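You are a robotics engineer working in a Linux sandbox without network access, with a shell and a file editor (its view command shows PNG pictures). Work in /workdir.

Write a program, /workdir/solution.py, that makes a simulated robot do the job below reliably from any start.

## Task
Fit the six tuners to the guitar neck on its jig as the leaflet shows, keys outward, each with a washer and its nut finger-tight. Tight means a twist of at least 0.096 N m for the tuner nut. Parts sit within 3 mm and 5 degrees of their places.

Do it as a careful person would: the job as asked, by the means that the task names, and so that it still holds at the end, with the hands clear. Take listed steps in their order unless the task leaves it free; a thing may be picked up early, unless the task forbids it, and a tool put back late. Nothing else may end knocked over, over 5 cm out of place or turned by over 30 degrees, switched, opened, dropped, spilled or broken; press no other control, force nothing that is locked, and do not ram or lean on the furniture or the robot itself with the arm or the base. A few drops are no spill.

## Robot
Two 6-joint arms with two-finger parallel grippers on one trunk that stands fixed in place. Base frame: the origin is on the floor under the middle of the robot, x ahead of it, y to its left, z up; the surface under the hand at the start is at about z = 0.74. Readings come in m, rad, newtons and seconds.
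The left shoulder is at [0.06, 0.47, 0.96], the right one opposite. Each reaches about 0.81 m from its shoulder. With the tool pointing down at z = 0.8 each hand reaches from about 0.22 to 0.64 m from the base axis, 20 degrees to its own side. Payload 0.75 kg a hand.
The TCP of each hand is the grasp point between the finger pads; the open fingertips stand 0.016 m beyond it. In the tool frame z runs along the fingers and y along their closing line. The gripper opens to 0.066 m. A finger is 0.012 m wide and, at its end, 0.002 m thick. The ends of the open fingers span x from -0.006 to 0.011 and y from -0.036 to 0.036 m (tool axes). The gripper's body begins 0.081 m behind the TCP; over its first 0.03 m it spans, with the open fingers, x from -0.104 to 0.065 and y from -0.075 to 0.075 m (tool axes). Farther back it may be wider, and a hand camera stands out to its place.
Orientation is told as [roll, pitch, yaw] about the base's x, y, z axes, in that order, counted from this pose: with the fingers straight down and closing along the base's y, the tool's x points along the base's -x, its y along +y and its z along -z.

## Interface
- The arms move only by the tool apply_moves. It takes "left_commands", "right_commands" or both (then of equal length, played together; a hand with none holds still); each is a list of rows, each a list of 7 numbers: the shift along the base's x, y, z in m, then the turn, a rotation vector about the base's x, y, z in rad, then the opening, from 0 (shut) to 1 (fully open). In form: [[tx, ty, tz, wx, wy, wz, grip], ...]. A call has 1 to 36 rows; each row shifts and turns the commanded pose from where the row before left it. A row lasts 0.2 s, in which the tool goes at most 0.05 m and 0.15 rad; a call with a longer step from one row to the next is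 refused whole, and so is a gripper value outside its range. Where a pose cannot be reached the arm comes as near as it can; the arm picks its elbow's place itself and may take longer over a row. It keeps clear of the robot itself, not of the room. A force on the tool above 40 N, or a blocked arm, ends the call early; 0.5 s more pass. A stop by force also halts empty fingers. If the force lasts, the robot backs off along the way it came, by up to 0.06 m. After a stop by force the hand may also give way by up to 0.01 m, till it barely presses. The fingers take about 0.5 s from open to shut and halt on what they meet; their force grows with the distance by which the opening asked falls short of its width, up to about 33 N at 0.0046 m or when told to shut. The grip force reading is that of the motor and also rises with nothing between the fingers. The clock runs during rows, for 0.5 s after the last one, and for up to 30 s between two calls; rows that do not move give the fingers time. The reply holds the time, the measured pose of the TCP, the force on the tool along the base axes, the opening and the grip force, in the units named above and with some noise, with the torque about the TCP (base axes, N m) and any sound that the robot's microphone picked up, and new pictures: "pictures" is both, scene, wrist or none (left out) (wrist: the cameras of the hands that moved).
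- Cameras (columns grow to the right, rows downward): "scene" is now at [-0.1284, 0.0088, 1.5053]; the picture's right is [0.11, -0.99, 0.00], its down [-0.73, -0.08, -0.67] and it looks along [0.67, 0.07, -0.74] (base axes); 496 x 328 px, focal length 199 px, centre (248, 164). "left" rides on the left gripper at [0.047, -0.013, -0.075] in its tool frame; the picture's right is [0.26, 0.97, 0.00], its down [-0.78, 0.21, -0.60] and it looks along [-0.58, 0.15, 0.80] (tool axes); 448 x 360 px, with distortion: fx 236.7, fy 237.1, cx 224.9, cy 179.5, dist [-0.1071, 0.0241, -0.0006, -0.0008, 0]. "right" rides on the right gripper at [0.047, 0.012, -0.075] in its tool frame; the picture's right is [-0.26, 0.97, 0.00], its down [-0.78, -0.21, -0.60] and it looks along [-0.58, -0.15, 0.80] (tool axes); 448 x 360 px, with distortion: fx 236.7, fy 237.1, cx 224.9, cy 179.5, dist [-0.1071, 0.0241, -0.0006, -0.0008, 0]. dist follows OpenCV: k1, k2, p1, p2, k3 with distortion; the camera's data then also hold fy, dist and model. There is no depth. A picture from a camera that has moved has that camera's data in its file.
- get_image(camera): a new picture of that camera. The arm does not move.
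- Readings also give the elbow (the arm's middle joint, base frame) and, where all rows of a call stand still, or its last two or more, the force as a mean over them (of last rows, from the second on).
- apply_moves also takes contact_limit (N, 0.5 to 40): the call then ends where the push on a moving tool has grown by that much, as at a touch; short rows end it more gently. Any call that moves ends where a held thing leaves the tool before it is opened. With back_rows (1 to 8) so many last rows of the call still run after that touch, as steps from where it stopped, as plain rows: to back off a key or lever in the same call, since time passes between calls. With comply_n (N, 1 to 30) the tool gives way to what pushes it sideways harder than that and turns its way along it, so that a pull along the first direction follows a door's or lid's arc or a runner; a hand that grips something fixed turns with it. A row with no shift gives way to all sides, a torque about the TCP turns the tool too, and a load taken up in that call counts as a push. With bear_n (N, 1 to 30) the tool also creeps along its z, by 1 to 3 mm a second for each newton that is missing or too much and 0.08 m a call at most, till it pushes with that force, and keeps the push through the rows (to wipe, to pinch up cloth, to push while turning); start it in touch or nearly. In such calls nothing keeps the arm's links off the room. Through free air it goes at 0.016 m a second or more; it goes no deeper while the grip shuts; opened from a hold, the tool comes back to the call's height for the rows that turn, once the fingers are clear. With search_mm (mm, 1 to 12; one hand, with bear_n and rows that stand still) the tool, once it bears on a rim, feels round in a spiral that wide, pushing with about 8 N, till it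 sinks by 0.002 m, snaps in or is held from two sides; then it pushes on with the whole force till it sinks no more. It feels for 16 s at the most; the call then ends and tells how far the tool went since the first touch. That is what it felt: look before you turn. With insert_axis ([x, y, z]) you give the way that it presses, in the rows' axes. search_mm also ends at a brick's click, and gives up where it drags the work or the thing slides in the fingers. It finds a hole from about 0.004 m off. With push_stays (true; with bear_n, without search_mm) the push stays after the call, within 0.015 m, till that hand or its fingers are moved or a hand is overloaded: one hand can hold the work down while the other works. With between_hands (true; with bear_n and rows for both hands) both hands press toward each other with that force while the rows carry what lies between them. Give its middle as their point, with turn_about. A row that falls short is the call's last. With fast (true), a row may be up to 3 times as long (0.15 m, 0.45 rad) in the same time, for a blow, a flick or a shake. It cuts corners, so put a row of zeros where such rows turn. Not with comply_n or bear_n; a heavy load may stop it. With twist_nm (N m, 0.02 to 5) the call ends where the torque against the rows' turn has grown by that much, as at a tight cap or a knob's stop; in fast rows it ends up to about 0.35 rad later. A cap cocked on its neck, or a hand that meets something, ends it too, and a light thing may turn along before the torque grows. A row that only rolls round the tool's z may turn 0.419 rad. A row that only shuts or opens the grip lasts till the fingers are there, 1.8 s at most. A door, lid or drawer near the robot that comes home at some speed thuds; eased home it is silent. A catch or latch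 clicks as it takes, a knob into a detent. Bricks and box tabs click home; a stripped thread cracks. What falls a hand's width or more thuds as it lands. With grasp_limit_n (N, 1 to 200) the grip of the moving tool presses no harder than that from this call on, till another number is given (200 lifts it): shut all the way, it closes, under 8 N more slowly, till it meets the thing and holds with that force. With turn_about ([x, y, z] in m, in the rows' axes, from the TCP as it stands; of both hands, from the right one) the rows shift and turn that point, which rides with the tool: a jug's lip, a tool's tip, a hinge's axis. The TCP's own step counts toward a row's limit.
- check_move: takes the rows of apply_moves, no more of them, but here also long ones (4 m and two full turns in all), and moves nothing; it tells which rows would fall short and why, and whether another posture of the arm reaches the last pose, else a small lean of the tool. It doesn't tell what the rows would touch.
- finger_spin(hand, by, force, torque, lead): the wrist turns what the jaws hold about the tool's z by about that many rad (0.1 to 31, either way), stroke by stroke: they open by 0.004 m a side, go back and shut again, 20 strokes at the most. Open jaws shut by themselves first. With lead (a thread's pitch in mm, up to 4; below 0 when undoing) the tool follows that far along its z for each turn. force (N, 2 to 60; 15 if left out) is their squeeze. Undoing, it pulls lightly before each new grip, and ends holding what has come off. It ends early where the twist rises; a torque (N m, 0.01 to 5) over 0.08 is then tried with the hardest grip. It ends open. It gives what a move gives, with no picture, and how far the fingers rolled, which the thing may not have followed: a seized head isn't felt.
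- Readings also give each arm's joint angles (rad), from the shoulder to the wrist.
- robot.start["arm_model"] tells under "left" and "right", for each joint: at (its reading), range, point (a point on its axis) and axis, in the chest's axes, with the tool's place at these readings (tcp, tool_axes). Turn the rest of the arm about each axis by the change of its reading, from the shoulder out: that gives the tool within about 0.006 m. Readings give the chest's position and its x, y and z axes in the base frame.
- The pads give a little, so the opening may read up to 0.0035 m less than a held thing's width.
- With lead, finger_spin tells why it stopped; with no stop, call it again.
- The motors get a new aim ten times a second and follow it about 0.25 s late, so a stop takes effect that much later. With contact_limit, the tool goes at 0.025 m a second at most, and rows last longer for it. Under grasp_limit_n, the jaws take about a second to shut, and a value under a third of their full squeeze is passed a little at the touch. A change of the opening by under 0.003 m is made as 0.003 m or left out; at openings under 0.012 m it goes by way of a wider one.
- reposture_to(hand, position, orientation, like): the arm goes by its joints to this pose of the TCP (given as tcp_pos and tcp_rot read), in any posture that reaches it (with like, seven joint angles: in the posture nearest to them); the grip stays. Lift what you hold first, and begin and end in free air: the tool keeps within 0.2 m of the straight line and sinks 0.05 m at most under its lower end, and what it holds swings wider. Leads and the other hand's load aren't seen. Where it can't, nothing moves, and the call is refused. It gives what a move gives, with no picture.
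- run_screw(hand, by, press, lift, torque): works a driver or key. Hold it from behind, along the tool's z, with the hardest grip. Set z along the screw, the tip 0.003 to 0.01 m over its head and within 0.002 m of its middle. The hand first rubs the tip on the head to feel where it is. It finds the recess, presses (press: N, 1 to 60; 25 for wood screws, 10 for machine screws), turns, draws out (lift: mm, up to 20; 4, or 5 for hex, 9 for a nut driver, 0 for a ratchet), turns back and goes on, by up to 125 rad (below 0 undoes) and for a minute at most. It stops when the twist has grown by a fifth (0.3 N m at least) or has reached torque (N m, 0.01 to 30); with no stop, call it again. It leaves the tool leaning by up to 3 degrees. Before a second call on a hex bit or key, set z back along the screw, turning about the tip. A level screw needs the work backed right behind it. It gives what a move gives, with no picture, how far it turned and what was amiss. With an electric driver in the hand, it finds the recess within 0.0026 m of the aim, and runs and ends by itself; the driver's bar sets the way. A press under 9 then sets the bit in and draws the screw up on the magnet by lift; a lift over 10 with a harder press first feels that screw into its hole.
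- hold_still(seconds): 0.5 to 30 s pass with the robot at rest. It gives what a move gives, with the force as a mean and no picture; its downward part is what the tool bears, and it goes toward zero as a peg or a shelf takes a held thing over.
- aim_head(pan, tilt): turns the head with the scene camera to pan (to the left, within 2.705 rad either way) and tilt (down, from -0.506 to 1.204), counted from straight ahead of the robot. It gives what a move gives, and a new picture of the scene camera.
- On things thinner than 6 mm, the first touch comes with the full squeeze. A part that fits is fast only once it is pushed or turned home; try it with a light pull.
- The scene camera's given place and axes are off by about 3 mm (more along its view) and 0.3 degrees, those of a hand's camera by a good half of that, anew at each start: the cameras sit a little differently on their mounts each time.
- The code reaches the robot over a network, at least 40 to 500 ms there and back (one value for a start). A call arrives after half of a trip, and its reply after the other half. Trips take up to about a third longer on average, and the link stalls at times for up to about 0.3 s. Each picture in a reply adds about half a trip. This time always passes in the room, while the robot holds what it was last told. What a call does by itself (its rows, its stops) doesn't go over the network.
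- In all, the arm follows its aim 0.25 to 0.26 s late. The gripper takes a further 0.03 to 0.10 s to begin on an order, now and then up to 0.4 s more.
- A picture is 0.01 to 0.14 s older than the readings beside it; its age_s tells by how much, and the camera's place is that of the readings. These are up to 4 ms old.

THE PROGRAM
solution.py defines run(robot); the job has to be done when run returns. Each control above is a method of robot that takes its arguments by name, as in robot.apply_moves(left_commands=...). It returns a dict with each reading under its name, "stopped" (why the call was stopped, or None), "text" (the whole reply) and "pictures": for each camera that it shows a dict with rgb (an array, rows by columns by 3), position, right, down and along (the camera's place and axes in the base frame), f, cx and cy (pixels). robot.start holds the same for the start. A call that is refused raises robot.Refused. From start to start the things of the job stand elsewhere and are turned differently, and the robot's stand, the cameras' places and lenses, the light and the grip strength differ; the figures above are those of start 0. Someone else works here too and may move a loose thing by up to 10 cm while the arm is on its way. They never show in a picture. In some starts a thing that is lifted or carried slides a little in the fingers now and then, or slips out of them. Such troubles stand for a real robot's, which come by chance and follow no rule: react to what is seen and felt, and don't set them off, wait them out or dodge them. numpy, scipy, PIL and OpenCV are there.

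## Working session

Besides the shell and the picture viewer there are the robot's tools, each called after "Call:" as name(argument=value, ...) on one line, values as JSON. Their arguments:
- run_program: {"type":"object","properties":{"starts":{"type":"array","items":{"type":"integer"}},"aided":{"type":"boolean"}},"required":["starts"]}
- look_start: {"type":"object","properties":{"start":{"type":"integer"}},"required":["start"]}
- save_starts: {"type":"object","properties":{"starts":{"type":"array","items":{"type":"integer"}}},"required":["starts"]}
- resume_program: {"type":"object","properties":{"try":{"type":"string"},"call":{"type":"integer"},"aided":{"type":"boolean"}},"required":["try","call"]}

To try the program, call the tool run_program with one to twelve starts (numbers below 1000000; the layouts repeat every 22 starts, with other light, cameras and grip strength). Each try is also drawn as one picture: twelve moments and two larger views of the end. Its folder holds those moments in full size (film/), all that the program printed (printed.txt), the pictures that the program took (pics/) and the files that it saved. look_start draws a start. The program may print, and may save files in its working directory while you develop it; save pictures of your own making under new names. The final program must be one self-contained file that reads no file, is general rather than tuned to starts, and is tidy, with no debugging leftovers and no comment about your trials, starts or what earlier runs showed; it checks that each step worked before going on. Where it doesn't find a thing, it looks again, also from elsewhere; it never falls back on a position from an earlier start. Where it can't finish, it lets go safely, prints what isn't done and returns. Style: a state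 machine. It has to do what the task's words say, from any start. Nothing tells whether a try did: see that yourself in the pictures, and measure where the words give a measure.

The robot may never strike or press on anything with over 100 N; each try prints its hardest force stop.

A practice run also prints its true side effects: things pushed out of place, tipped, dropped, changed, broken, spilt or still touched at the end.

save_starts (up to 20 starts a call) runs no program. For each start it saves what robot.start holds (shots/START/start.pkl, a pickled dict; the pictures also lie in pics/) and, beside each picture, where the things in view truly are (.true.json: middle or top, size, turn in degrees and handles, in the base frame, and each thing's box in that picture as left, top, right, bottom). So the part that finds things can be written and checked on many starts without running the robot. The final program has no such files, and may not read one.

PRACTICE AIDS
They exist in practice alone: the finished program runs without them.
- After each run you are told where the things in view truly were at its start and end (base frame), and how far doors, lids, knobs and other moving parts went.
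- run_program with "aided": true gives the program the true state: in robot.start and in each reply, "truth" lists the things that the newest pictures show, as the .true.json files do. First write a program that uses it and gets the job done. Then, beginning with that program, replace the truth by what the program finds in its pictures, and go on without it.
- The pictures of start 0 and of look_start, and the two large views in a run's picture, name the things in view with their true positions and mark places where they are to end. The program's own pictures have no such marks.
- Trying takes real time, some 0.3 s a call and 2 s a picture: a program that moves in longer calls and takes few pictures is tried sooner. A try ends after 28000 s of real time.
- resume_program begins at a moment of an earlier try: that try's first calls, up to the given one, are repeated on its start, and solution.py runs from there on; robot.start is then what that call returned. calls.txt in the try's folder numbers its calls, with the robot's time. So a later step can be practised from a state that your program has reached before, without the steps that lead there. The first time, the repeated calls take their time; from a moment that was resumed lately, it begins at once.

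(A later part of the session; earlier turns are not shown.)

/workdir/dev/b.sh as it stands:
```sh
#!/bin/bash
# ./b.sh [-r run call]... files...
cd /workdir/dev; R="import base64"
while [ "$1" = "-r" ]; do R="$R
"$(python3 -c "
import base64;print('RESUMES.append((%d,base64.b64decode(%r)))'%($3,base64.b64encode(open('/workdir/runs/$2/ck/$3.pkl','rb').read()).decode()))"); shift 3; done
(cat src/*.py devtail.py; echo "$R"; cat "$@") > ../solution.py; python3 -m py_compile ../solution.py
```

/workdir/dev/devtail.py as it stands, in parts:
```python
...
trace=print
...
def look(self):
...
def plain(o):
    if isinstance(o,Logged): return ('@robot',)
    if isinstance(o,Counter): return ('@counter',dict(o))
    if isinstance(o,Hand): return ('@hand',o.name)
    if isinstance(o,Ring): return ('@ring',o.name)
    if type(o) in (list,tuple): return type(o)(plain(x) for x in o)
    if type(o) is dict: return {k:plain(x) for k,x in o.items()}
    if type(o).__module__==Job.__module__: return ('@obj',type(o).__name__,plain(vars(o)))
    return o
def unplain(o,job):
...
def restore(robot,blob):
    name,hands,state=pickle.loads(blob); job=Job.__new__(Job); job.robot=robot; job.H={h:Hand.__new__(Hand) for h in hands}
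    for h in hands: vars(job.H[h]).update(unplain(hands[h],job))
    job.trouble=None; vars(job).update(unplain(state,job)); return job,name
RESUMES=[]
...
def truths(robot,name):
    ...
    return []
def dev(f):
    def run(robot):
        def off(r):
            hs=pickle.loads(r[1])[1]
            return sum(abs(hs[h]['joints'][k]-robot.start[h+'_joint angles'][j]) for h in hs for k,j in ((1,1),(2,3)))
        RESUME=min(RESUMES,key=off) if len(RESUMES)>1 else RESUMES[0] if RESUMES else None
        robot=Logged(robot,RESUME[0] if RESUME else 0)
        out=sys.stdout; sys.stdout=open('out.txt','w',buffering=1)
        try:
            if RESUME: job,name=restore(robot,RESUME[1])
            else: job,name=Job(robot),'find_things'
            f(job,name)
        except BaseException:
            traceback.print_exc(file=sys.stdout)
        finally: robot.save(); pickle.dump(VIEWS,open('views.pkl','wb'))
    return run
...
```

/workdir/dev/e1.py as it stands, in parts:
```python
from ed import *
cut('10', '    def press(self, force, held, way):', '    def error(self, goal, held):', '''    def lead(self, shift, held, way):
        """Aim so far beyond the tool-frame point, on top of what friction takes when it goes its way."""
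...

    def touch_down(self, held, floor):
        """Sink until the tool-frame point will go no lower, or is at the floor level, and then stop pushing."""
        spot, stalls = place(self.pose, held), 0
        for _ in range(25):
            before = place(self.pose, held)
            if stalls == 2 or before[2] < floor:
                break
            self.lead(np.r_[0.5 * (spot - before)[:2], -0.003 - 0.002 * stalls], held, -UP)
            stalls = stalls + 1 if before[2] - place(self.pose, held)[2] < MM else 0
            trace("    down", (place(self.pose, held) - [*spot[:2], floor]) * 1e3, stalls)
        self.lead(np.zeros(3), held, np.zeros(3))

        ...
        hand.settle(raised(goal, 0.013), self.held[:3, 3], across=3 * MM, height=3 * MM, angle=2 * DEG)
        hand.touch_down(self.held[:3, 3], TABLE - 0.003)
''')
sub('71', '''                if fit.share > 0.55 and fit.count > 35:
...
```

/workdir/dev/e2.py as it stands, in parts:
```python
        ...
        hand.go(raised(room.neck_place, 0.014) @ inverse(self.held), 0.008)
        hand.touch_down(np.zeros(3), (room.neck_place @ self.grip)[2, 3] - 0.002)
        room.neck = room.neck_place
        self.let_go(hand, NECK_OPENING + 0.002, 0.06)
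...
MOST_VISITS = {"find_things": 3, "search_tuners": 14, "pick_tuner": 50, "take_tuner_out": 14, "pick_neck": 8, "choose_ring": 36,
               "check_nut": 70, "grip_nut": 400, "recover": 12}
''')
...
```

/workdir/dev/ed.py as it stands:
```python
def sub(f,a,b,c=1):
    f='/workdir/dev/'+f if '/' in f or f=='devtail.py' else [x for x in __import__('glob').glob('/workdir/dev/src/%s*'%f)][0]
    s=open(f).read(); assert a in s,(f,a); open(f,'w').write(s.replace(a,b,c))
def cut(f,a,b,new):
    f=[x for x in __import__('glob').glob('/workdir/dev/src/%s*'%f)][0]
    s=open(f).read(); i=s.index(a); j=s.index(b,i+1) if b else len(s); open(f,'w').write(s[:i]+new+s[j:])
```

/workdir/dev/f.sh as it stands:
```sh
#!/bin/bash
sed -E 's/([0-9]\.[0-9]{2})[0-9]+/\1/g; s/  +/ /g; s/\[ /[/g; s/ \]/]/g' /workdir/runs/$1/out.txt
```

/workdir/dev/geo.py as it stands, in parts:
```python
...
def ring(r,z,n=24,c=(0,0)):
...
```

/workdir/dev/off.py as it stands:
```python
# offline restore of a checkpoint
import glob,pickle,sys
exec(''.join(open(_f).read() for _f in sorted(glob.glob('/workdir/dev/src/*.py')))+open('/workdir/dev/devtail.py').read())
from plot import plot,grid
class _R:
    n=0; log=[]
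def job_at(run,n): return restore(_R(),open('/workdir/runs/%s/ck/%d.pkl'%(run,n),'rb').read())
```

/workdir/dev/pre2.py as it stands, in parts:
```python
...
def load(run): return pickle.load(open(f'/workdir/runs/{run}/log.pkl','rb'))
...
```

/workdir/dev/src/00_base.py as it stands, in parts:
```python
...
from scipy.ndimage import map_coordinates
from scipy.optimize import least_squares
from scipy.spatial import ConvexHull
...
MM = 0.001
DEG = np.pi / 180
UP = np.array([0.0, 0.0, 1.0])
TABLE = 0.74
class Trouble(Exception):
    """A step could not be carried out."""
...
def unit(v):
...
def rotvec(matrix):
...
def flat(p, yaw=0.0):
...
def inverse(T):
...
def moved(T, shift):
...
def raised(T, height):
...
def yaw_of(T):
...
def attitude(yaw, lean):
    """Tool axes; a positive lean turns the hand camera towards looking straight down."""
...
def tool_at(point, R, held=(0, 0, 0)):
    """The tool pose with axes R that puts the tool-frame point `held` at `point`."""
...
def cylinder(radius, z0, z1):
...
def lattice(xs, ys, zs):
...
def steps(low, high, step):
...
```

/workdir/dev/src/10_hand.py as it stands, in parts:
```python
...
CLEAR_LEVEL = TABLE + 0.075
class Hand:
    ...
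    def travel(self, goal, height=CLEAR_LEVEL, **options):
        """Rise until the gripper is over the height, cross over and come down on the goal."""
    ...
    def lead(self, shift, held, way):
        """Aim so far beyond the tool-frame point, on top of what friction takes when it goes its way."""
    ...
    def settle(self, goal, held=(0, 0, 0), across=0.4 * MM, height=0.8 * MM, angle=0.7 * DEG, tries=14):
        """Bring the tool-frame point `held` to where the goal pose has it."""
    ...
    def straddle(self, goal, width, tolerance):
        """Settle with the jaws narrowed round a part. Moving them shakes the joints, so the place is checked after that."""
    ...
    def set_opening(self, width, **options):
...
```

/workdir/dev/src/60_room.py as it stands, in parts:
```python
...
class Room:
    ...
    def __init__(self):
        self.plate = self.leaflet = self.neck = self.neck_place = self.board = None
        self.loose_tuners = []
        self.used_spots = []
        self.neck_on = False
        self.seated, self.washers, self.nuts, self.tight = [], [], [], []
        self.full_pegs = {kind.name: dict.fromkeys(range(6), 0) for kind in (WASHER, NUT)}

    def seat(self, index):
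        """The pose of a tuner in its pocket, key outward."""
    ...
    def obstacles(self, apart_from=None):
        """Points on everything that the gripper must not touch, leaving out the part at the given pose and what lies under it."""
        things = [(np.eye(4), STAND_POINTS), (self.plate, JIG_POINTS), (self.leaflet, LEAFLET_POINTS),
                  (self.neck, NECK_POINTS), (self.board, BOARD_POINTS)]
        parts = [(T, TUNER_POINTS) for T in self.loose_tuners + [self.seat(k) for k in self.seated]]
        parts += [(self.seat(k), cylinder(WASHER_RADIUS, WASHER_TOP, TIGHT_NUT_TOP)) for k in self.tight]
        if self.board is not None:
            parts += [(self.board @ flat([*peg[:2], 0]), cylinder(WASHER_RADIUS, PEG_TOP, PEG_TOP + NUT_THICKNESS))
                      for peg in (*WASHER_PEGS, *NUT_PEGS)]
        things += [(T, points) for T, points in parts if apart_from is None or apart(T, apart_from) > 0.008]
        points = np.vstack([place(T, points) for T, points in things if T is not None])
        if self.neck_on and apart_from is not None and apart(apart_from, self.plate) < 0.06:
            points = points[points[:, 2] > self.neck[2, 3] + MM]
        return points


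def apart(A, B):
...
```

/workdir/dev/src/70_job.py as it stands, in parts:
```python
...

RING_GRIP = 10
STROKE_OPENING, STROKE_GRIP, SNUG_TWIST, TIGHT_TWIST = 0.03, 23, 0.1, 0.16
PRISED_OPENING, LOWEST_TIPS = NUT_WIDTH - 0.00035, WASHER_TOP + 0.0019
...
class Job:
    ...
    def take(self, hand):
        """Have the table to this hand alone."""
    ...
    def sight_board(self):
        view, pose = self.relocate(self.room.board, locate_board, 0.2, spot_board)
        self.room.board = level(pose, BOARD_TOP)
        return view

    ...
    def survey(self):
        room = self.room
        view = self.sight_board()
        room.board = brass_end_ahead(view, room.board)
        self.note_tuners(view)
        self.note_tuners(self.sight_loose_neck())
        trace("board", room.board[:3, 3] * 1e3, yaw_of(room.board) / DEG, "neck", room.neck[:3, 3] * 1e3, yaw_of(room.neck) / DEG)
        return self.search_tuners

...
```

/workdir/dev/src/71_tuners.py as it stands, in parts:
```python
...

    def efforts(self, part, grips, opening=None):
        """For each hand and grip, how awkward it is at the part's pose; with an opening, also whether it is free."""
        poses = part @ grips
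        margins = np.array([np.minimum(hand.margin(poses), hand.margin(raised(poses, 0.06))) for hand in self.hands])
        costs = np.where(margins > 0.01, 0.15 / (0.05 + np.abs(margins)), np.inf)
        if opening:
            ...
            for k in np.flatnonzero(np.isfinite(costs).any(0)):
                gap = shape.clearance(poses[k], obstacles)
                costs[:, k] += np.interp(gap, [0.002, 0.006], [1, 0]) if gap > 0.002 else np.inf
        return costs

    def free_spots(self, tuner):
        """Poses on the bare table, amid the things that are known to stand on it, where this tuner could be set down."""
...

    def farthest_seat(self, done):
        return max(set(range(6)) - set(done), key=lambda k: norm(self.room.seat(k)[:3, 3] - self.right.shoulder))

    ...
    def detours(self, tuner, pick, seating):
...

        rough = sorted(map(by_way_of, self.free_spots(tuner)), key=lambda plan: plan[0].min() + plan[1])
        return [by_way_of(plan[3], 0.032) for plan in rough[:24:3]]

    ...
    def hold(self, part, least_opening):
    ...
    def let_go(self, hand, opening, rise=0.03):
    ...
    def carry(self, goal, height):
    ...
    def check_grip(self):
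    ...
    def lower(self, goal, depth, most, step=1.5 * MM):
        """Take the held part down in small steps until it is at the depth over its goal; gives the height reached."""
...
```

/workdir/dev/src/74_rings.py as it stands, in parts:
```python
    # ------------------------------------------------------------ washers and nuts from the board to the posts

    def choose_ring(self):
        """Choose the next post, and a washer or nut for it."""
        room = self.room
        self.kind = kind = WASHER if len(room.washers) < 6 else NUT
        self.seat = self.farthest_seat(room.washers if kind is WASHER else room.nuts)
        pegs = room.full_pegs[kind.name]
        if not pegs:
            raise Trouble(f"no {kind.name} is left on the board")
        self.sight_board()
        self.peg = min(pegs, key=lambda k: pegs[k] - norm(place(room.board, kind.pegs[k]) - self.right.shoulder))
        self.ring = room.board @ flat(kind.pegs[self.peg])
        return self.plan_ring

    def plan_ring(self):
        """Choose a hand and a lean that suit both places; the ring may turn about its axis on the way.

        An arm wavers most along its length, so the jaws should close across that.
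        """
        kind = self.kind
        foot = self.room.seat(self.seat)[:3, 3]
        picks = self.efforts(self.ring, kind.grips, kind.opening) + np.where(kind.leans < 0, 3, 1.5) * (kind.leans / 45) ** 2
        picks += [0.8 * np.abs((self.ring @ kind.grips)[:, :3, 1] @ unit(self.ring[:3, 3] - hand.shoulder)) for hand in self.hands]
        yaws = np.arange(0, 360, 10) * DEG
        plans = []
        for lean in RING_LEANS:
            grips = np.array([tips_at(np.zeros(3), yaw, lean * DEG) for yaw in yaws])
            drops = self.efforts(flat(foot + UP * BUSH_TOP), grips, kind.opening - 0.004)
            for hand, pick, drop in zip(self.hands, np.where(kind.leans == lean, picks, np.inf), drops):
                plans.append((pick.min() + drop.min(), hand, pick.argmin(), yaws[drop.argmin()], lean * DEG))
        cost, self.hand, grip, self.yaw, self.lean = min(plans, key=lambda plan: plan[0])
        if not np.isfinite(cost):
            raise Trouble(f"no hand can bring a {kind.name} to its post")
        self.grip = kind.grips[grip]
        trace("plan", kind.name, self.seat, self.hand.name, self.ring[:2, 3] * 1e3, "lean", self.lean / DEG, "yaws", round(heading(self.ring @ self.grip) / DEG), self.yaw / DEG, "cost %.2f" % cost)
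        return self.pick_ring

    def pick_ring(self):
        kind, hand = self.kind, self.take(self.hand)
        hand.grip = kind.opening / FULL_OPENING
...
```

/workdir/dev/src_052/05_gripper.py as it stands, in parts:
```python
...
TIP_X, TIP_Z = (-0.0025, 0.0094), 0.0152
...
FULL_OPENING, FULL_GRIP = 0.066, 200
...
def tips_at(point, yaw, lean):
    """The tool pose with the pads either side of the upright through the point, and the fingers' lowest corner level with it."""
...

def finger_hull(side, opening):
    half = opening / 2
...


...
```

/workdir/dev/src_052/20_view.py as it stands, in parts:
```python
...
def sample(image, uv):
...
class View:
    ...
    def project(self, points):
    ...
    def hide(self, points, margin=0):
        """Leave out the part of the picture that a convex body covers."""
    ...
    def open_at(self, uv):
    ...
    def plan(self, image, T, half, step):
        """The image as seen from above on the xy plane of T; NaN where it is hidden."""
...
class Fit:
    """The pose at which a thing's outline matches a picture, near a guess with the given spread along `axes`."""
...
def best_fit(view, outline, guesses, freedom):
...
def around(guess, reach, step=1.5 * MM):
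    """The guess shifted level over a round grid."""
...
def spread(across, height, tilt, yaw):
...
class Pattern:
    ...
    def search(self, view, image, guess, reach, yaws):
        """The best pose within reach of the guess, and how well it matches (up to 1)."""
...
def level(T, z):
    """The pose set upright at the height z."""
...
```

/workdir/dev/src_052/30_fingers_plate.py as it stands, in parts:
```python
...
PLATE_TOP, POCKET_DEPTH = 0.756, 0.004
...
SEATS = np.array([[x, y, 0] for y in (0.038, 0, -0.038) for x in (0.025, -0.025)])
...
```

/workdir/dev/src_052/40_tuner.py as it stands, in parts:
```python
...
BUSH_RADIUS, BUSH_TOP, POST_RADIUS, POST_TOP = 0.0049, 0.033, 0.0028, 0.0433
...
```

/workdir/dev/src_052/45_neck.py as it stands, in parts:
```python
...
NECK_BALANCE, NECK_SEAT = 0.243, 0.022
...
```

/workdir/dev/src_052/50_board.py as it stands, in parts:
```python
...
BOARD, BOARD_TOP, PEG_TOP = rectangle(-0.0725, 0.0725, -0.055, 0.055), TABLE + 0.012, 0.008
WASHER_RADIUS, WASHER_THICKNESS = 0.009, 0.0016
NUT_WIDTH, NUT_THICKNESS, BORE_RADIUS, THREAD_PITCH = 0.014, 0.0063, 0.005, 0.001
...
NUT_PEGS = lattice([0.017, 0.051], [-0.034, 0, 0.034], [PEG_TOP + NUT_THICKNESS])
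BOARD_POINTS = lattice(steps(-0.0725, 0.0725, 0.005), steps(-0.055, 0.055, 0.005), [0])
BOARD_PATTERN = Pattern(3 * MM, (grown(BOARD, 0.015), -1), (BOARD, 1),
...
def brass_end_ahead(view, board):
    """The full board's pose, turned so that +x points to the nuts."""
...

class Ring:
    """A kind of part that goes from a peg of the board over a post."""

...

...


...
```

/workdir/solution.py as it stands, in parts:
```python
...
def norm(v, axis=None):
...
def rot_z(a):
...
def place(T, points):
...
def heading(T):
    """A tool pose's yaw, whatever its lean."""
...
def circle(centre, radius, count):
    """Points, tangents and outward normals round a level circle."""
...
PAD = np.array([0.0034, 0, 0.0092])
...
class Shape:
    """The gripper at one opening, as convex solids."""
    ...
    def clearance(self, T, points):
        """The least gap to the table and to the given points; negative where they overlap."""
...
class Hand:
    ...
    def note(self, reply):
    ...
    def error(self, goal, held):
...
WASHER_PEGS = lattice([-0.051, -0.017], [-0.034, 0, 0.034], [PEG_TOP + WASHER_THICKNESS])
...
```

```bash
cd /workdir/dev && python3 - <<'EOF'
from pre2 import *
L=load('053_start0'); last=None
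for n in range(405,556):
    k,args,o=L[n]
    if 'time' not in o or 'right_tcp_pos' not in o: continue
    t=[(t['centre'],t.get('tilt')) for t in o.get('truth') or [] if t['name']=='fibre washer' and t['centre'][1]<-0.25 and t['centre'][2]<0.768 and t.get('tilt',0)>8]
    if t!=last:
        for m in (n-1,n):
            o=L[m][2]; r=L[m][1].get('right_commands')
            if 'right_tcp_pos' in o: print(m,len(r or []),o['right_tcp_pos'],np.round(np.array(o['right_tcp_rot'])/DEG),'op %.1f'%(o['right_opening']*1e3),t if m==n else '')
    last=t
EOF
./f.sh 053_start2 | sed -n '/== choose_ring/,$p' | head -20
```

```text
405 0 [0.5492, -0.1113, 0.9129] [ -1.  35. 165.] op 65.9 []
459 1 [0.6425, -0.3061, 0.7716] [ -1.  20. 175.] op 27.3 
460 1 [0.6429, -0.3064, 0.7718] [ -1.  20. 175.] op 16.8 [([0.65, -0.303, 0.763], 15)]
460 1 [0.6429, -0.3064, 0.7718] [ -1.  20. 175.] op 16.8 
461 4 [0.6429, -0.307, 0.7831] [ -1.  20. 175.] op 16.8 []
505 4 [0.6097, -0.2709, 0.7815] [  2.  28. 146.] op 16.2 
506 11 [0.5108, -0.0461, 0.8195] [  -2.   29. -173.] op 16.2 [([0.579, -0.274, 0.76], 73)]
510 1 [0.5119, -0.053, 0.8104] [  -1.   28. -172.] op 16.2 []
524 10 [0.6087, -0.3043, 0.7887] [ -2.  21. 176.] op 30.0 [([0.579, -0.274, 0.76], 73)]
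529 1 [0.6089, -0.3063, 0.7714] [ -1.  20. 175.] op 17.4 
530 4 [0.6092, -0.3058, 0.784] [ -1.  20. 175.] op 17.4 [([0.579, -0.273, 0.76], 73)]
534 1 [0.5674, -0.131, 0.8147] [  -3.   21. -122.] op 17.4 []
554 9 [0.5783, -0.2714, 0.7937] [  -2.   22. -134.] op 33.0 [([0.579, -0.273, 0.76], 73)]
== choose_ring [362]
relocate 1.0 [-0.16 1.2 -2.26] 0.27
== plan_ring [365]
plan washer 0 left [546.14 -34.31] lean -36.0 yaws -40 250.00 cost 3.82
== pick_ring [365]
near 29 0.48 [2.04 -1.95 -0.21] [1.3 0.52 0.31]
== give_up_ring [368]
== choose_ring [368]
relocate 1.0 [-0.02 0.31 -2.07] 0.05
== plan_ring [371]
!! TROUBLE Trouble no hand can bring a washer to its post 371
== recover [371]
== next_step [375]
== choose_ring [375]
relocate 1.0 [-0.24 -0.32 -2.02] 0.04
== plan_ring [378]
!! TROUBLE Trouble no hand can bring a washer to its post 378
== recover [378]
== next_step [382]
== choose_ring [382]
```

```bash
cd /workdir/dev && ls *.py | tr '\n' ' '; ls ../runs | grep 042; sed -n '/def drive/,$p' ../runs/042*/solution.py 2>/dev/null | cut -c1-200 | grep -v RESUMES | tail -50; python3 - <<'EOF'
from off import *
job,_=job_at('053_start0',484)
L=pickle.load(open('/workdir/runs/053_start0/log.pkl','rb')); h=job.right
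P=circle((0,0,0),0.009,24)[0]
k=min(range(6),key=lambda k:norm(place(job.room.board,WASHER_PEGS[k])[:2]-[0.581,-0.27])); nb=place(job.room.board,WASHER_PEGS[k])+P
for n in range(485,507):
    o=L[n][2]
    if 'right_tcp_pos' not in o: continue
    h.note(o); print(n,(h.error(job.ring@job.grip,PAD)@rot_z(heading(h.pose))*1e3).round(1),'op %.0f'%(h.opening*1e3),'gap %.1f'%(Shape(h.opening).clearance(h.pose,nb)*1e3),end=' | ')
EOF
```

```text
a1.py a10.py a11.py a12.py a2.py a3.py a4.py a5.py a6.py a7.py a8.py a9.py arm0.py b1.py c1.py c10.py c11.py c12.py c13.py c14.py c15.py c16.py c2.py c3.py c4.py c5.py c6.py c7.py c8.py c9.py d1.py d10.py d11.py d12.py d2.py d3.py d4.py d5.py d6.py d7.py d8.py d9.py devtail.py e1.py e2.py e3.py e4.py e5.py e6.py e7.py e8.py e9.py ed.py f1.py f2.py f3.py f4.py f5.py g1.py geo.py h1.py k1.py k2.py k3.py kin.py lay.py lg.py main.py main2.py main3.py mainT.py mont.py mv.py n1.py n2.py n3.py n4.py off.py par.py plot.py pre.py pre2.py r1.py r2.py r3.py rep.py s1.py s2.py s3.py slides.py t1.py t2.py ts.py u1.py u2.py vis0.py w1.py w10.py w11.py w12.py w13.py w14.py w15.py w1v.py w2.py w3.py w4.py w5.py w6.py w7.py w8.py w9.py wa.py x1.py x1a.py x1b.py x1c.py x1d.py x1e.py x2.py x2a.py x2b.py x2c.py x2d.py x2e.py x2f.py xlib.py z1.py z2.py 042_start7
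def drive(job,name,until=None):
    state=getattr(job,name)
    while state and state.__name__!=until:
        TAG[0]=state.__name__; checkpoint(job,state.__name__); print('== %s [%d]'%(state.__name__,job.robot.n)); state=state()
    if state: checkpoint(job,state.__name__); print('== %s [%d] (held)'%(state.__name__,job.robot.n))
import base64
RESUME=(469,base64.b64decode('gASV1w8AAAAAAACMC2Nob29zZV9yaW5nlH2UKIwEbGVmdJR9lCiMBXJvYm90lIwGQHJvYm90lIWUjARuYW1llGgCjAhzaG91bGRlcpSMFm51bXB5Ll9jb3JlLm11bHRpYXJyYXmUjAxfcmVjb25zdHJ1Y3SUk5SMBW51bXB5lI
@dev
def run(job,name):
    room,hand,robot=job.room,job.right,job.robot
    for h,t in ((job.left,[0,0,0]),(job.right,[0.36,-0.71,0])):
        h.tip=np.array(t)*MM; h.mount=flat(-h.tip)@h.mount
    rng=np.random.default_rng(1)
    job.choose_ring(); job.plan_ring(); job.pick_ring(); job.lean=0; job.yaw=30*DEG
    foot=room.seat(job.seat)[:3,3]
    def tr(): return [(t['centre'],t['tilt']) for t in truths(robot,'fibre washer') if norm(t['centre'][:2]-foot[:2])<0.012]
    def at(h): return tool_at(foot+UP*(h+0.0016),attitude(job.yaw,0),job.held[:3,3])
    hand.travel(at(POST_TOP+0.008)); hand.settle(at(POST_TOP+0.003),job.held[:3,3],1*MM,1*MM,1.5*DEG)
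    for k in range(14):
        v=hand.look(); fit=WASHER.locate(v,hand.pose@job.held,4.6*MM); job.held=inverse(hand.pose)@fit.pose
        if k==0: foot=job.see_posts(v,job.seat)
        a=rng.uniform(0,6.28); r=(0.6,1.0,1.5,2.0)[k%4]*MM; off=np.array([r*np.cos(a),r*np.sin(a),0])
        hand.settle(moved(at(BUSH_TOP+0.003),off),job.held[:3,3],0.3*MM,1*MM,np.pi,25)
        hand.set_opening(0.028); e=-hand.error(at(BUSH_TOP),job.held[:3,3])*1e3; hand.note(robot.hold_still(seconds=1)); TAG[0]='dropped'; hand.look(); TAG[0]=None
        print(k,'sh %.2f'%fit.share,'off',off[:2]*1e3,'at release',e,tr())
        for j in range(4):
            if tr() and tr()[0][0][2]<0.7805: break
            yaw=job.yaw+(j%2)*np.pi/2; G=tips_at(foot+UP*(WASHER_TOP+0.0015),yaw,0)
            hand.go(raised(G,0.002)); hand.straddle(G,0.02,np.array([1.8,0.6,1.3])*MM); hand.set_opening(0.0175,grasp_limit_n=4); o=hand.opening; t=tr(); hand.set_opening(0.028); TAG[0]='coax'; hand.l
            print('    coax',j,'op %.1f'%(o*1e3),t,tr())
        else: break
        depth=(0.0,0.001,0.002)[k%3]
        for j in range(3):
            G=tips_at(foot+UP*(HEAD_FACE),job.yaw,0)
            hand.go(raised(G,0.003)); hand.straddle(raised(G,0.002),0.02,np.array([1.8,0.6,1.3])*MM)
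            for _ in range(3+j): hand.nudge(np.r_[0.7*hand.error(G,PAD)[:2],-0.001],PAD)
            z=hand.error(G,PAD)*1e3; hand.set_opening(0.0145,grasp_limit_n=10); o=hand.opening; t=tr()
            print('    repick',z,'op %.1f'%(o*1e3),t)
            if o>0.0155: break
            hand.set_opening(0.028)
        else: break
        job.held=inverse(hand.pose)@flat(foot+UP*WASHER_TOP)
        for _ in range(10):
            if (hand.pose@job.held)[2,3]>foot[2]+BUSH_TOP+0.004: break
            hand.nudge(np.r_[0.7*hand.error(at(0),job.held[:3,3])[:2],0.002],job.held[:3,3])
        print('    lifted op %.1f'%(hand.opening*1e3),tr())
485 [ -0.3  -5.7 -69.5] op 30 gap 15.0 | 486 [  0.6   1.5 -19.8] op 30 gap 15.0 | 488 [ 1.2 -3.4 -0. ] op 30 gap 9.6 | 489 [-0.2 -0.1 -1.6] op 30 gap 9.8 | 490 [ 1.1  0.4 -1.1] op 30 gap 10.2 | 491 [-1.3 -1.3  1.7] op 30 gap 6.7 | 492 [-0.8 -0.6 -0.2] op 30 gap 8.5 | 493 [ 0.8 -0.5 -0.4] op 30 gap 9.7 | 494 [ 0.7  0.1 -0. ] op 30 gap 9.2 | 495 [-0.9  0.1  0.1] op 30 gap 8.2 | 496 [-0.8 -0.5  0.4] op 30 gap 8.1 | 497 [-0.7 -2.3  1.7] op 23 gap 7.2 | 498 [-0.2  1.   0.2] op 22 gap 8.5 | 499 [ 0.9  0.9 -1.5] op 22 gap 10.6 | 500 [-0.1 -0.5  0.9] op 22 gap 8.0 | 501 [-0.9 -0.9  3. ] op 26 gap 6.0 | 502 [-0.3 -0.5  1. ] op 26 gap 8.0 | 503 [ 0.1 -0.1 -0.6] op 23 gap 9.5 | 504 [ 1.1 -0.4 -2.3] op 16 gap 11.5 | 505 [  1.4  -2.6 -10.8] op 16 gap 15.0 | 506 [-53.9 243.4 -49. ] op 16 gap 15.0 | 
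```

```bash
cd /workdir/dev && python3 - <<'EOF'
from pre2 import *
L=load('053_start0')
for n in (504,505,506):
    o=L[n][2]; print(n,o['time'],[(t['centre'],t['tilt']) for t in o['truth'] if t['name']=='fibre washer'], [(t['centre'],t['yaw']) for t in o['truth'] if t['name']=='peg board'])
print(np.array(L[506][1]['right_commands']).round(3)[:5]); print(L[506][2]['text'][-300:]); print(L[505][2]['right_tcp_pos'])
EOF
```

```text
504 691.8 [([0.583, -0.268, 0.761], 0), ([0.618, -0.269, 0.761], 7), ([0.582, -0.302, 0.761], 0), ([0.616, -0.303, 0.761], 0)] [([0.615, -0.32, 0.752], -92.0)]
505 693.2 [([0.582, -0.271, 0.769], 4), ([0.617, -0.271, 0.77], 7), ([0.581, -0.305, 0.767], 4), ([0.615, -0.305, 0.767], 4)] [([0.615, -0.322, 0.757], -91.0)]
506 696.0 [([0.579, -0.274, 0.76], 73), ([0.517, -0.038, 0.807], 4), ([0.581, -0.304, 0.761], 0), ([0.615, -0.305, 0.761], 0)] []
[[ 0.    0.    0.02  0.   -0.    0.    0.22]
 [-0.   -0.    0.02  0.    0.    0.    0.22]
 [-0.   -0.    0.02  0.    0.    0.    0.22]
 [-0.02  0.04 -0.01  0.    0.01  0.12  0.22]
 [-0.01  0.03 -0.    0.01 -0.    0.11  0.22]]
ght_joint angles: [0.846, 0.845, 0.0, 1.138, -0.417, 0.787, -2.192]
right_elbow: [0.2349, -0.272, 1.1149]
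right joints allow a turn about the tool's z of: [5.236, -0.873]
chest position: [-0.0, -0.0, 0.9598]
chest axes: [[1.0, 0.0, 0.0], [0.0, 1.0, 0.0], [0.0, 0.0, 1.0]]
head pan, tilt: [0.0, 0.901]
[0.6097, -0.2709, 0.7815]
```

```bash
cd /workdir/dev && cat > e3.py <<'EOF'
from ed import *
sub('05', "def finger_hull(side, opening):", '''def tips_on(point, yaw, lean):
    """The tool pose with the low part of the fingertips either side of the point."""
    corner = np.array([TIP_X[int(lean < 0)], 0, TIP_Z])
    inset = min(0.0006 / max(abs(np.tan(lean)), 1e-3), 0.006) * (-1 if lean < 0 else 1)
    return tool_at(point, attitude(yaw, lean), corner) @ flat([0, 0, 0]) if False else moved(tool_at(point, attitude(yaw, lean), corner), rot_z(yaw)[:, 0] * inset)


def finger_hull(side, opening):''')
EOF
python3 - <<'EOF'
from pre2 import *
for lean in (-30,0,30):
    R=attitude(0,lean*DEG); print(lean,[(R@np.array([x,0,TIP_Z])*1e3).round(1) for x in TIP_X], (R@PAD*1e3).round(1))
EOF
```

```text
-30 [array([  9.8,   0. , -11.9]), array([ -0.5,   0. , -17.9])] [ 1.7  0.  -9.7]
0 [array([  2.5,   0. , -15.2]), array([ -9.4,   0. , -15.2])] [-3.4  0.  -9.2]
30 [array([ -5.4,   0. , -14.4]), array([-15.7,   0. ,  -8.5])] [-7.5  0.  -6.3]
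```

```bash
cd /workdir/dev && cat > e3.py <<'EOF'
from ed import *
sub('05', "def finger_hull(side, opening):", '''def tips_on(point, yaw, lean):
    """The tool pose with the lowest half millimetre of the fingertips either side of the point."""
    inset = min(0.0006 / max(abs(np.tan(lean)), 1e-3), 0.006) * (-1 if lean < 0 else 1)
    return tool_at(point + rot_z(yaw)[:, 0] * inset, attitude(yaw, lean), [TIP_X[int(lean < 0)], 0, TIP_Z])


def finger_hull(side, opening):''')
sub('00', "from scipy.optimize import least_squares", "from scipy.optimize import least_squares, linear_sum_assignment")
cut('10', "    def touch_down(self, held, floor):", "    def error(self, goal, held):", '''    def touch_down(self, goal, held, beyond):
        """Sink over the goal until the tool-frame point will go no lower, or is so far beyond it; gives the height left."""
        stalls = 0
        for _ in range(25):
            error = self.error(goal, held)
            if stalls == 2 or error[2] > beyond:
                break
            self.lead(np.r_[0.6 * error[:2], -0.003 - 0.002 * stalls], held, -UP)
            stalls = stalls + 1 if self.error(goal, held)[2] - error[2] < MM else 0
        trace("    down", _, -self.error(goal, held) * 1e3, stalls)
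        return -self.error(goal, held)[2]

    def ease(self):
        """Stop pushing."""
        self.lead(np.zeros(3), PAD, np.zeros(3))

''')
sub('71', "        hand.touch_down(self.held[:3, 3], TABLE - 0.003)\n", "        hand.touch_down(goal, self.held[:3, 3], 0.003)\n        hand.ease()\n")
sub('72', "        hand.touch_down(np.zeros(3), (room.neck_place @ self.grip)[2, 3] - 0.002)\n", "        hand.touch_down(room.neck_place @ self.grip, PAD, 0.002)\n")
cut('50', "class Ring:", None, '''def has_washer(view, foot):
    """Whether a grey ring covers the yellow wood round this post."""
    inner, outer = (view.project(circle(foot + UP * WASHER_TOP, radius, 36)[0]) for radius in (0.0074, 0.012))
    inner, outer = (np.nanmedian(sample(view.red - view.blue, uv[view.open_at(uv)])) for uv in (inner, outer))
    trace("washer %.0f %.0f" % (inner, outer))
    return inner < 0.5 * outer


class Kind:
    """Washers or nuts, with the grips that take one off its peg and off a level surface, by lean and azimuth."""

    def __init__(self, name, pegs, outline, width, thickness, reach_down, azimuths, pinch, shut):
        self.name, self.pegs, self.outline, self.width, self.thickness = name, pegs, outline, width, thickness
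        self.pinch, self.shut, self.opening = pinch, shut, width + 0.011
        self.body = cylinder(WASHER_RADIUS, -thickness, 0)
        self.peg_grips, self.flat_grips = (
            np.array([[tips(-UP * depth, azimuth * DEG, lean) for azimuth in azimuths] for lean in RING_LEANS])
            for tips, depth in ((tips_at, reach_down), (tips_on, thickness - HOVER)))

    def locate(self, view, guess, reach):
        return best_fit(view, self.outline, around(guess, reach), spread(2, 0.5, 1.5, 5))


class Ring:
    """A washer or nut that is still to be fitted; it is on a peg, or else lies flat somewhere."""

    def __init__(self, kind, peg=None, pose=None):
        self.kind, self.peg, self.pose, self.misses = kind, peg, pose, 0

    @property
    def grips(self):
        return self.kind.flat_grips if self.peg is None else self.kind.peg_grips


RING_LEANS, HOVER = np.array([0, 12, 22, 30, -12, -22, -30, -36, -41, -45, -48, -51]) * DEG, 0.004
HEAD_FACE = NECK_SEAT + POCKET_DEPTH
WASHER_TOP = HEAD_FACE + WASHER_THICKNESS
LOOSE_NUT_TOP, TIGHT_NUT_TOP = 0.0402, WASHER_TOP + NUT_THICKNESS
WASHER = Kind("washer", WASHER_PEGS, washer_outline, 2 * WASHER_RADIUS, WASHER_THICKNESS, 0.007, range(0, 360, 15), 0.0153, 0.0145)
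NUT = Kind("nut", NUT_PEGS, nut_outline, NUT_WIDTH, NUT_THICKNESS, 0.009, range(30, 360, 60), 0.0126, 0)


''')
sub('50', "BOARD_POINTS = lattice(steps(-0.0725, 0.0725, 0.005), steps(-0.055, 0.055, 0.005), [0])", """BOARD_POINTS = np.vstack([lattice(steps(-0.0725, 0.0725, 0.005), steps(-0.055, 0.055, 0.005), [0]),
                          *[circle([*peg[:2], PEG_TOP + 0.002], 0.0065, 8)[0] for peg in (*WASHER_PEGS, *NUT_PEGS)]])""")
sub('60', "        self.full_pegs = {kind.name: dict.fromkeys(range(6), 0) for kind in (WASHER, NUT)}\n", """        self.rings = [Ring(kind, peg) for kind in (WASHER, NUT) for peg in kind.pegs]

    def set_board(self, pose):
        self.board = pose
        for ring in self.rings:
            if ring.peg is not None:
                ring.pose = pose @ flat(ring.peg)
""")
cut('60', "        if self.board is not None:", "        things += [", "        parts += [(ring.pose, ring.kind.body) for ring in self.rings if ring.pose is not None]\n")
sub('60', """            points = points[points[:, 2] > self.neck[2, 3] + MM]
""", """            points = points[points[:, 2] > self.neck[2, 3] + MM]
        elif apart_from is not None:
            points = points[norm(points[:, :2] - apart_from[:2, 3], 1) > 0.009]
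""")
sub('70', "self.room.board = level(pose, BOARD_TOP)", "self.room.set_board(level(pose, BOARD_TOP))")
sub('70', "room.board = brass_end_ahead(view, room.board)", "room.set_board(brass_end_ahead(view, room.board))")
sub('70', "RING_GRIP = 10\n", "RING_GRIP, RELAY_COST = 10, 12\nPOST_YAWS = np.arange(0, 360, 10) * DEG\n")
open('src/74_rings.py','w').write('''    # ------------------------------------------------------------ washers and nuts from the board to the posts

    def picking_costs(self, ring):
        """By hand, lean and azimuth. An arm wavers most along its length, so the jaws should close across that."""
        grips = ring.grips.reshape(-1, 4, 4)
        costs = self.efforts(ring.pose, grips, ring.kind.opening, 0.001)
        costs += [0.8 * np.abs((ring.pose @ grips)[:, :3, 1] @ unit(ring.pose[:3, 3] - hand.shoulder)) for hand in self.hands]
        return costs.reshape(2, len(RING_LEANS), -1) + (np.where(RING_LEANS < 0, 4.8, 2.4) * RING_LEANS ** 2)[:, None]

    def placing_costs(self, index):
        """By hand, lean and yaw."""
        grips = np.array([tips_at(np.zeros(3), yaw, lean) for lean in RING_LEANS for yaw in POST_YAWS])
        place_at = flat(place(self.room.seat(index), UP * LOWEST_TIPS))
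        return self.efforts(place_at, grips, self.kind.opening - 0.004).reshape(2, len(RING_LEANS), -1)

    def choose_ring(self):
        """Share the washers, or later the nuts, out among the posts, and take the easiest pair.

        Hand and lean have to suit both places; the ring may turn about its axis on the way.
        """
        room = self.room
        self.kind = WASHER if len(room.washers) < 6 else NUT
        seats = [k for k in range(6) if k not in (room.washers if self.kind is WASHER else room.nuts)]
        rings = [ring for ring in room.rings if ring.kind is self.kind]
        if not rings:
            return self.search_ring
        if any(ring.peg is not None for ring in rings):
            self.sight_board()
        picks, drops = [self.picking_costs(ring) for ring in rings], [self.placing_costs(k) for k in seats]
        totals = np.array([[pick.min(2) + drop.min(2) for drop in drops] for pick in picks])
        costs = np.minimum(totals.min((2, 3)), RELAY_COST)
        i, j = min(zip(*linear_sum_assignment(costs)), key=lambda pair: costs[pair] + 3 * rings[pair[0]].misses)
        self.ring, self.seat, self.spot = rings[i], seats[j], None
        if costs[i, j] == RELAY_COST:
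            return self.plan_relay(picks[i], drops[j])
        return self.adopt_ring(picks[i], drops[j])

    def adopt_ring(self, pick, drop):
        totals = pick.min(2) + drop.min(2)
        if not np.isfinite(totals.min()):
            raise Trouble(f"no hand can bring a {self.kind.name} to its post")
        hand, lean = np.unravel_index(totals.argmin(), totals.shape)
        self.hand, self.lean, self.yaw = self.hands[hand], RING_LEANS[lean], POST_YAWS[drop[hand, lean].argmin()]
        self.grip = self.ring.grips[lean, pick[hand, lean].argmin()]
        trace("plan", self.kind.name, self.seat, self.hand.name, self.ring.pose[:2, 3] * 1e3, "lean", round(self.lean / DEG), "yaws", round(heading(self.ring.pose @ self.grip) / DEG), round(self.yaw / DEG), "cost %.2f" % totals.min(), "peg" if self.ring.peg is not None else "flat", "" if self.spot is None else self.spot[:2, 3] * 1e3)
        return self.pick_ring

    def plan_relay(self, pick, drop):
        """Find a place on the table where a ring can be gripped anew, or by the other hand."""
        grips = np.array([tips_at(np.zeros(3), yaw, lean) for lean in RING_LEANS for yaw in POST_YAWS])

        def costs_at(spot, opening=None):
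            costs = self.efforts(raised(spot, HOVER), grips, opening).reshape(drop.shape) + 4 * RING_LEANS[:, None] ** 2
            return (pick.min(2) + costs.min(2)).min() + (drop.min(2) + costs.min(2)).min(), spot, costs

        rough = sorted((costs_at(flat([*p, TABLE])) for p in self.free_places(self.ring.pose, 0.04)), key=lambda plan: plan[0])
        _, self.spot, costs = min((costs_at(plan[1], self.kind.opening) for plan in rough[:8]), key=lambda plan: plan[0])
        return self.adopt_ring(pick, costs)

    def pick_ring(self):
        kind, ring, hand = self.kind, self.ring, self.take(self.hand)
        hand.grip = kind.opening / FULL_OPENING
        hand.travel(raised(ring.pose @ self.grip, 0.018))
        fit = kind.locate(hand.look(), ring.pose, 4.6 * MM)
        trace("near", fit.count, round(fit.share, 2), (fit.pose[:3, 3] - ring.pose[:3, 3]) * 1e3, rotvec(fit.pose[:3, :3] @ ring.pose[:3, :3].T) / DEG)
        if fit.share < 0.33:
            return self.put_ring_off
        pose = flat([*fit.pose[:2, 3], ring.pose[2, 3]], yaw_of(fit.pose if kind is NUT else ring.pose))
        goal = pose @ self.grip
        hand.settle(raised(goal, 0.014), PAD, across=1.5 * MM, height=4 * MM, angle=1.5 * DEG, tries=4)
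        n = self.robot.n
        if ring.peg is None:
            hand.settle(goal, PAD, across=0.7 * MM, height=1.5 * MM, angle=np.pi)
            hand.touch_down(raised(goal, -HOVER), PAD, 0.002)
        else:
            hand.straddle(goal, kind.width, np.array([1.8, 0.5, 1.5]) * MM)
        hand.set_opening(kind.shut, grasp_limit_n=RING_GRIP)
        trace("  shut", self.robot.n - n, hand.error(goal, PAD) @ rot_z(heading(hand.pose)) * 1e3, "op %.1f" % (hand.opening * 1e3), truth_near(self.robot, kind, pose))
        if not kind.pinch + 0.0004 < hand.opening < kind.width + 0.0005:
            self.let_go(hand, kind.opening, 0.02)
            return self.put_ring_off
        self.room.rings.remove(ring)
        self.hold(pose, kind.pinch)
        self.held[1, 3] = 0
        hand.lead(UP * 0.012, PAD, UP)
        trace("  lifted", (hand.pose @ self.held - pose)[:3, 3] * 1e3, "op %.1f" % (hand.opening * 1e3), truth_near(self.robot, kind, pose), [t['centre'][2] for t in truths(self.robot, 'peg board')])
        return self.place_ring if self.spot is None else self.set_ring_down

    def put_ring_off(self):
        """Leave this ring for later; after three misses it counts as lost."""
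        self.ring.misses += 1
        if self.ring.misses == 3:
            self.room.rings.remove(self.ring)
        return self.choose_ring

    def ring_at(self, point):
        """The tool pose that puts the middle of the held ring's underside at the point."""
        return tool_at(point + UP * self.kind.thickness, attitude(self.yaw, self.lean), self.held[:3, 3])

    def set_ring_down(self):
        hand, goal = self.hand, self.ring_at(self.spot[:3, 3])
        self.carry(raised(goal, 0.018), CLEAR_LEVEL)
        hand.touch_down(goal, PAD, 0.002)
        hand.ease()
        self.check_grip()
        self.room.rings.append(Ring(self.kind, pose=level(hand.pose @ self.held, TABLE + self.kind.thickness)))
        self.let_go(hand, self.kind.opening)
        return self.choose_ring

    def see_posts(self, view, seat):
        """The foot of a post where this picture has it."""
        fit = Fit(view, posts_outline, self.room.plate, spread(1, 0.4, 0.1, 0.3), (4, 3, 2, 1.5, 1.5))
        trace("  posts", fit.count, round(fit.share, 2), (place(fit.pose, SEATS[seat]) - place(self.room.plate, SEATS[seat])) * 1e3)
        return place(fit.pose, SEATS[seat] - UP * POCKET_DEPTH)

    def see_held_ring(self):
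        """See how the ring lies in the fingers, and where the post is."""
        kind, hand = self.kind, self.hand
        view, guess = hand.look(), hand.pose @ self.held
        fit = kind.locate(view, guess, 1.6 * MM)
        if fit.share < 0.5:
            fit = best_fit(view, kind.outline, [T for z in (-4, -2, 0, 2) for T in around(raised(guess, z * MM), 4.6 * MM)], spread(2, 2, 10, 5))
        trace("in hand", fit.count, round(fit.share, 2), place(inverse(hand.pose), fit.pose[:3, 3]) * 1e3 - self.held[:3, 3] * 1e3, rotvec(fit.pose[:3, :3] @ guess[:3, :3].T) / DEG, truth_near(self.robot, kind, guess))
        if fit.share > 0.5:
            self.held = inverse(hand.pose) @ fit.pose
        view.hide(place(hand.pose @ self.held, kind.body), 1)
        self.foot = self.see_posts(view, self.seat)

    def place_ring(self):
        """Line the ring up over its post, by pictures that show both, and let it down onto the bush."""
        kind, hand = self.kind, self.hand
        self.foot = self.room.seat(self.seat)[:3, 3]
        self.carry(self.ring_at(self.foot + UP * (POST_TOP + 0.012)), CLEAR_LEVEL)
        hand.settle(self.ring_at(self.foot + UP * (POST_TOP + 0.008)), self.held[:3, 3], 3 * MM, 2.5 * MM, 1.5 * DEG)
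        for height, across in ((POST_TOP + 0.003, 0.6), (BUSH_TOP + 0.003, 0.35 if kind is NUT else 0.6)):
            self.see_held_ring()
            ok = hand.settle(self.ring_at(self.foot + UP * height), self.held[:3, 3], across * MM, 1.2 * MM, np.pi, 25)
            trace("  settled", ok, hand.error(self.ring_at(self.foot + UP * height), self.held[:3, 3]) * 1e3)
            self.check_grip()
        if kind is WASHER:
            self.let_go(hand, kind.opening - 0.004, 0.01)
            return self.press_washer
        height = self.lower(self.ring_at(self.foot + UP * (LOOSE_NUT_TOP - NUT_THICKNESS)), 0.5 * MM, 5, 1.2 * MM)
        trace("  down to %.1f" % (height * 1e3), "op %.1f" % (hand.opening * 1e3))
        self.let_go(hand, kind.opening - 0.004, 0.02)
        self.room.nuts.append(self.seat)
        self.phase, self.nut_top = self.yaw, LOOSE_NUT_TOP
        return self.plan_strokes

    def press_washer(self):
        """A washer may jam askew on the bush, so the fingertips press it down on either side of that."""
        hand, goal = self.hand, tips_on(self.foot + UP * WASHER_TOP, self.yaw, self.lean)
        trace("before", truth_near(self.robot, WASHER, flat(self.foot)))
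        hand.set_opening(0.0125)
        hand.settle(raised(goal, 0.010), PAD, across=0.6 * MM, height=1.5 * MM, angle=np.pi)
        self.pressed = hand.touch_down(goal, PAD, 0.001) < 0.002
        hand.lead(UP * 0.02, PAD, UP)
        hand.set_opening(0.045)
        return self.check_washer

    def check_washer(self):
        view = self.hand.look()
        self.foot = self.see_posts(view, self.seat)
        trace("after", self.pressed, truth_near(self.robot, WASHER, flat(self.foot)))
        if not has_washer(view, self.foot):
            return self.search_ring
        if not self.pressed:
            return self.press_washer
        self.room.washers.append(self.seat)
        return self.next_step

    def search_ring(self):
        raise Trouble("a ring is lost")

''')
sub('70', '"check_nut": 70', '"press_washer": 20, "check_nut": 70')
sub('71', "    def efforts(self, part, grips, opening=None):", "    def efforts(self, part, grips, opening=None, least_gap=0.002):")
sub('71', "np.interp(gap, [0.002, 0.006], [1, 0]) if gap > 0.002 else np.inf", "np.interp(gap - least_gap, [0, 0.004], [1, 0]) if gap > least_gap else np.inf")
cut('71', "    def free_spots(self, tuner):", "    def farthest_seat", '''    def free_places(self, part, gap):
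        """Places on the bare table, amid the things that are known to stand on it, where this part could be set down."""
        room = self.room
        known = np.array([T[:2, 3] for T in (room.plate, room.neck, room.neck_place, room.board, *room.loose_tuners)] + room.used_spots)
        faces = ConvexHull(known).equations
        obstacles = room.obstacles(apart_from=part)[::3, :2]
        spots = [*lattice(steps(0.24, 0.72, 0.03), steps(-0.5, 0.2, 0.03), [0])[:, :2], part[:2, 3]]
        return [p for p in spots if (faces[:, :2] @ p + faces[:, 2]).max() < 0.01 and norm(obstacles - p, 1).min() > gap]

''')
sub('71', "        rough = sorted(map(by_way_of, self.free_spots(tuner)), key", "        spots = [flat([*p, TABLE], yaw) for p in self.free_places(tuner, 0.05) for yaw in np.arange(0, 360, 30) * DEG + p.sum() * 50]\n        rough = sorted(map(by_way_of, spots), key")
s=open('devtail.py').read()
s=s.replace("    if isinstance(o,Ring): return ('@ring',o.name)","    if isinstance(o,Kind): return ('@ring',o.name)")
s=s.replace("def dev(f):","""def truth_near(robot,kind,T,r=0.015):
    return [(t['centre'],t['tilt']) for t in truths(robot,'fibre washer' if kind is WASHER else 'tuner nut') if norm(t['centre'][:2]-T[:2,3])<r]
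def dev(f):""")
s=s.replace("job.trouble=None; vars(job).update(unplain(state,job)); return job,name","""job.trouble=None; vars(job).update(unplain(state,job)); room=job.room
    if not hasattr(room,'rings'):
        room.rings=[Ring(k,k.pegs[i]) for k in (WASHER,NUT) for i in room.full_pegs[k.name]]; room.set_board(room.board)
    if isinstance(getattr(job,'ring',None),Ring):
        job.ring=next((r for r in room.rings if r.pose is not None and np.allclose(r.pose,job.ring.pose)),job.ring)
    return job,name""")
open('devtail.py','w').write(s)
EOF
python3 e3.py && ./b.sh main.py && cat > p1.py <<'EOF'
from off import *
import re,time
for s in (0,2,3,4,8,11,13,16,17,18,19):
    run='053_start%d'%s; n=int(re.search(r'== choose_ring \[(\d+)\]',open('/workdir/runs/%s/out.txt'%run).read()).group(1))
    job,_=job_at(run,n); job.sight_board=lambda:None; room=job.room; out=[]; t=time.time()
    import builtins; globals()['trace']=lambda *a:None
    for k in range(12):
        try: job.choose_ring()
        except Trouble as e: out.append('X'); break
        out.append('%s%d%s%+d%s'%(job.kind.name[0],job.seat,job.hand.name[0].upper(),round(job.lean/DEG),'' if job.spot is None else '>%d,%d'%tuple(job.spot[:2,3]*1e3)))
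        room.rings.remove(job.ring); (room.washers if job.kind is WASHER else room.nuts).append(job.seat)
        if job.kind is NUT: room.tight.append(job.seat)
    print(s,' '.join(out),'%.0fs'%(time.time()-t))
EOF
sed -i 's/^from off import \*/exec(open("off.py").read())/' p1.py; python3 p1.py
```

```text
0 w5R-12 w3R+12 w1R+22 w2R+22 w4R+22 w0R+30 n5R-12 n3R-12 n1R+22 n2R+22 n4R-22 n0R+30 3s
2 w2L+30 w5R+30 w1L+30 w4R+30 w0L+30 w3R+30 n5R+22 n4R+30 n3R+30 n0L-41 n2R-41 n1R-41 4s
3 w5R-12 w3R+22 w4R+22 w2R+22 w1R-22 w0R+30 n5R-12 n3R-12 n4R-12 n1R+22 n2R+22 n0R+30 3s
4 w5R+0 w3R+0 w1R-12 w2R-12 w4R+12 w0R+22 n4R+12 n5R+0 n3R+12 n1R-12 n2R-12 n0R-12 4s
8 w5R-12 w4R-22 w3R+30 w2R+30 w0L+30 w1R+30 n5R-12 n4R+22 n3R+22 n2R+30 n1R+30 n0R-36 5s
11 w4R+0 w3R+0 w5R+0 w2R+12 w1R+12 w0R+12 n3R+12 n5R+0 n4R+0 n2R+12 n1R+12 n0R+12 6s
13 w5R+22 w3R+30 w4R+30 w1R-36 w2R-41 w0R+22>360,-4 n5R+22 n3R+30 n4R+30 n1R-36 n2R-41 n0R+0>360,-62 4s
16 w5R-12 w3R-12 w4R-12 w1R+22 w2R+22 w0R+30 n5R+12 n3R+12 n4R+12 n1R+22 n2R+22 n0R+30 3s
17 w5R+0 w3R-12 w4R-12 w2R-12 w1R-12 w0R-22 n3R-12 n4R-12 n5R+0 n2R+12 n1R+12 n0R+22 5s
18 w3R+0 w5R+0 w1R+12 w4R+0 w2R+12 w0R+12 n4R+12 n5R+0 n3R+12 n2R+12 n1R+12 n0R+12 6s
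19 w5R-12 w3R+12 w4R-12 w1R+22 w2R+22 w0R+30 n5R-12 n3R+12 n4R+12 n1R+22 n2R+22 n0R+30 5s
```

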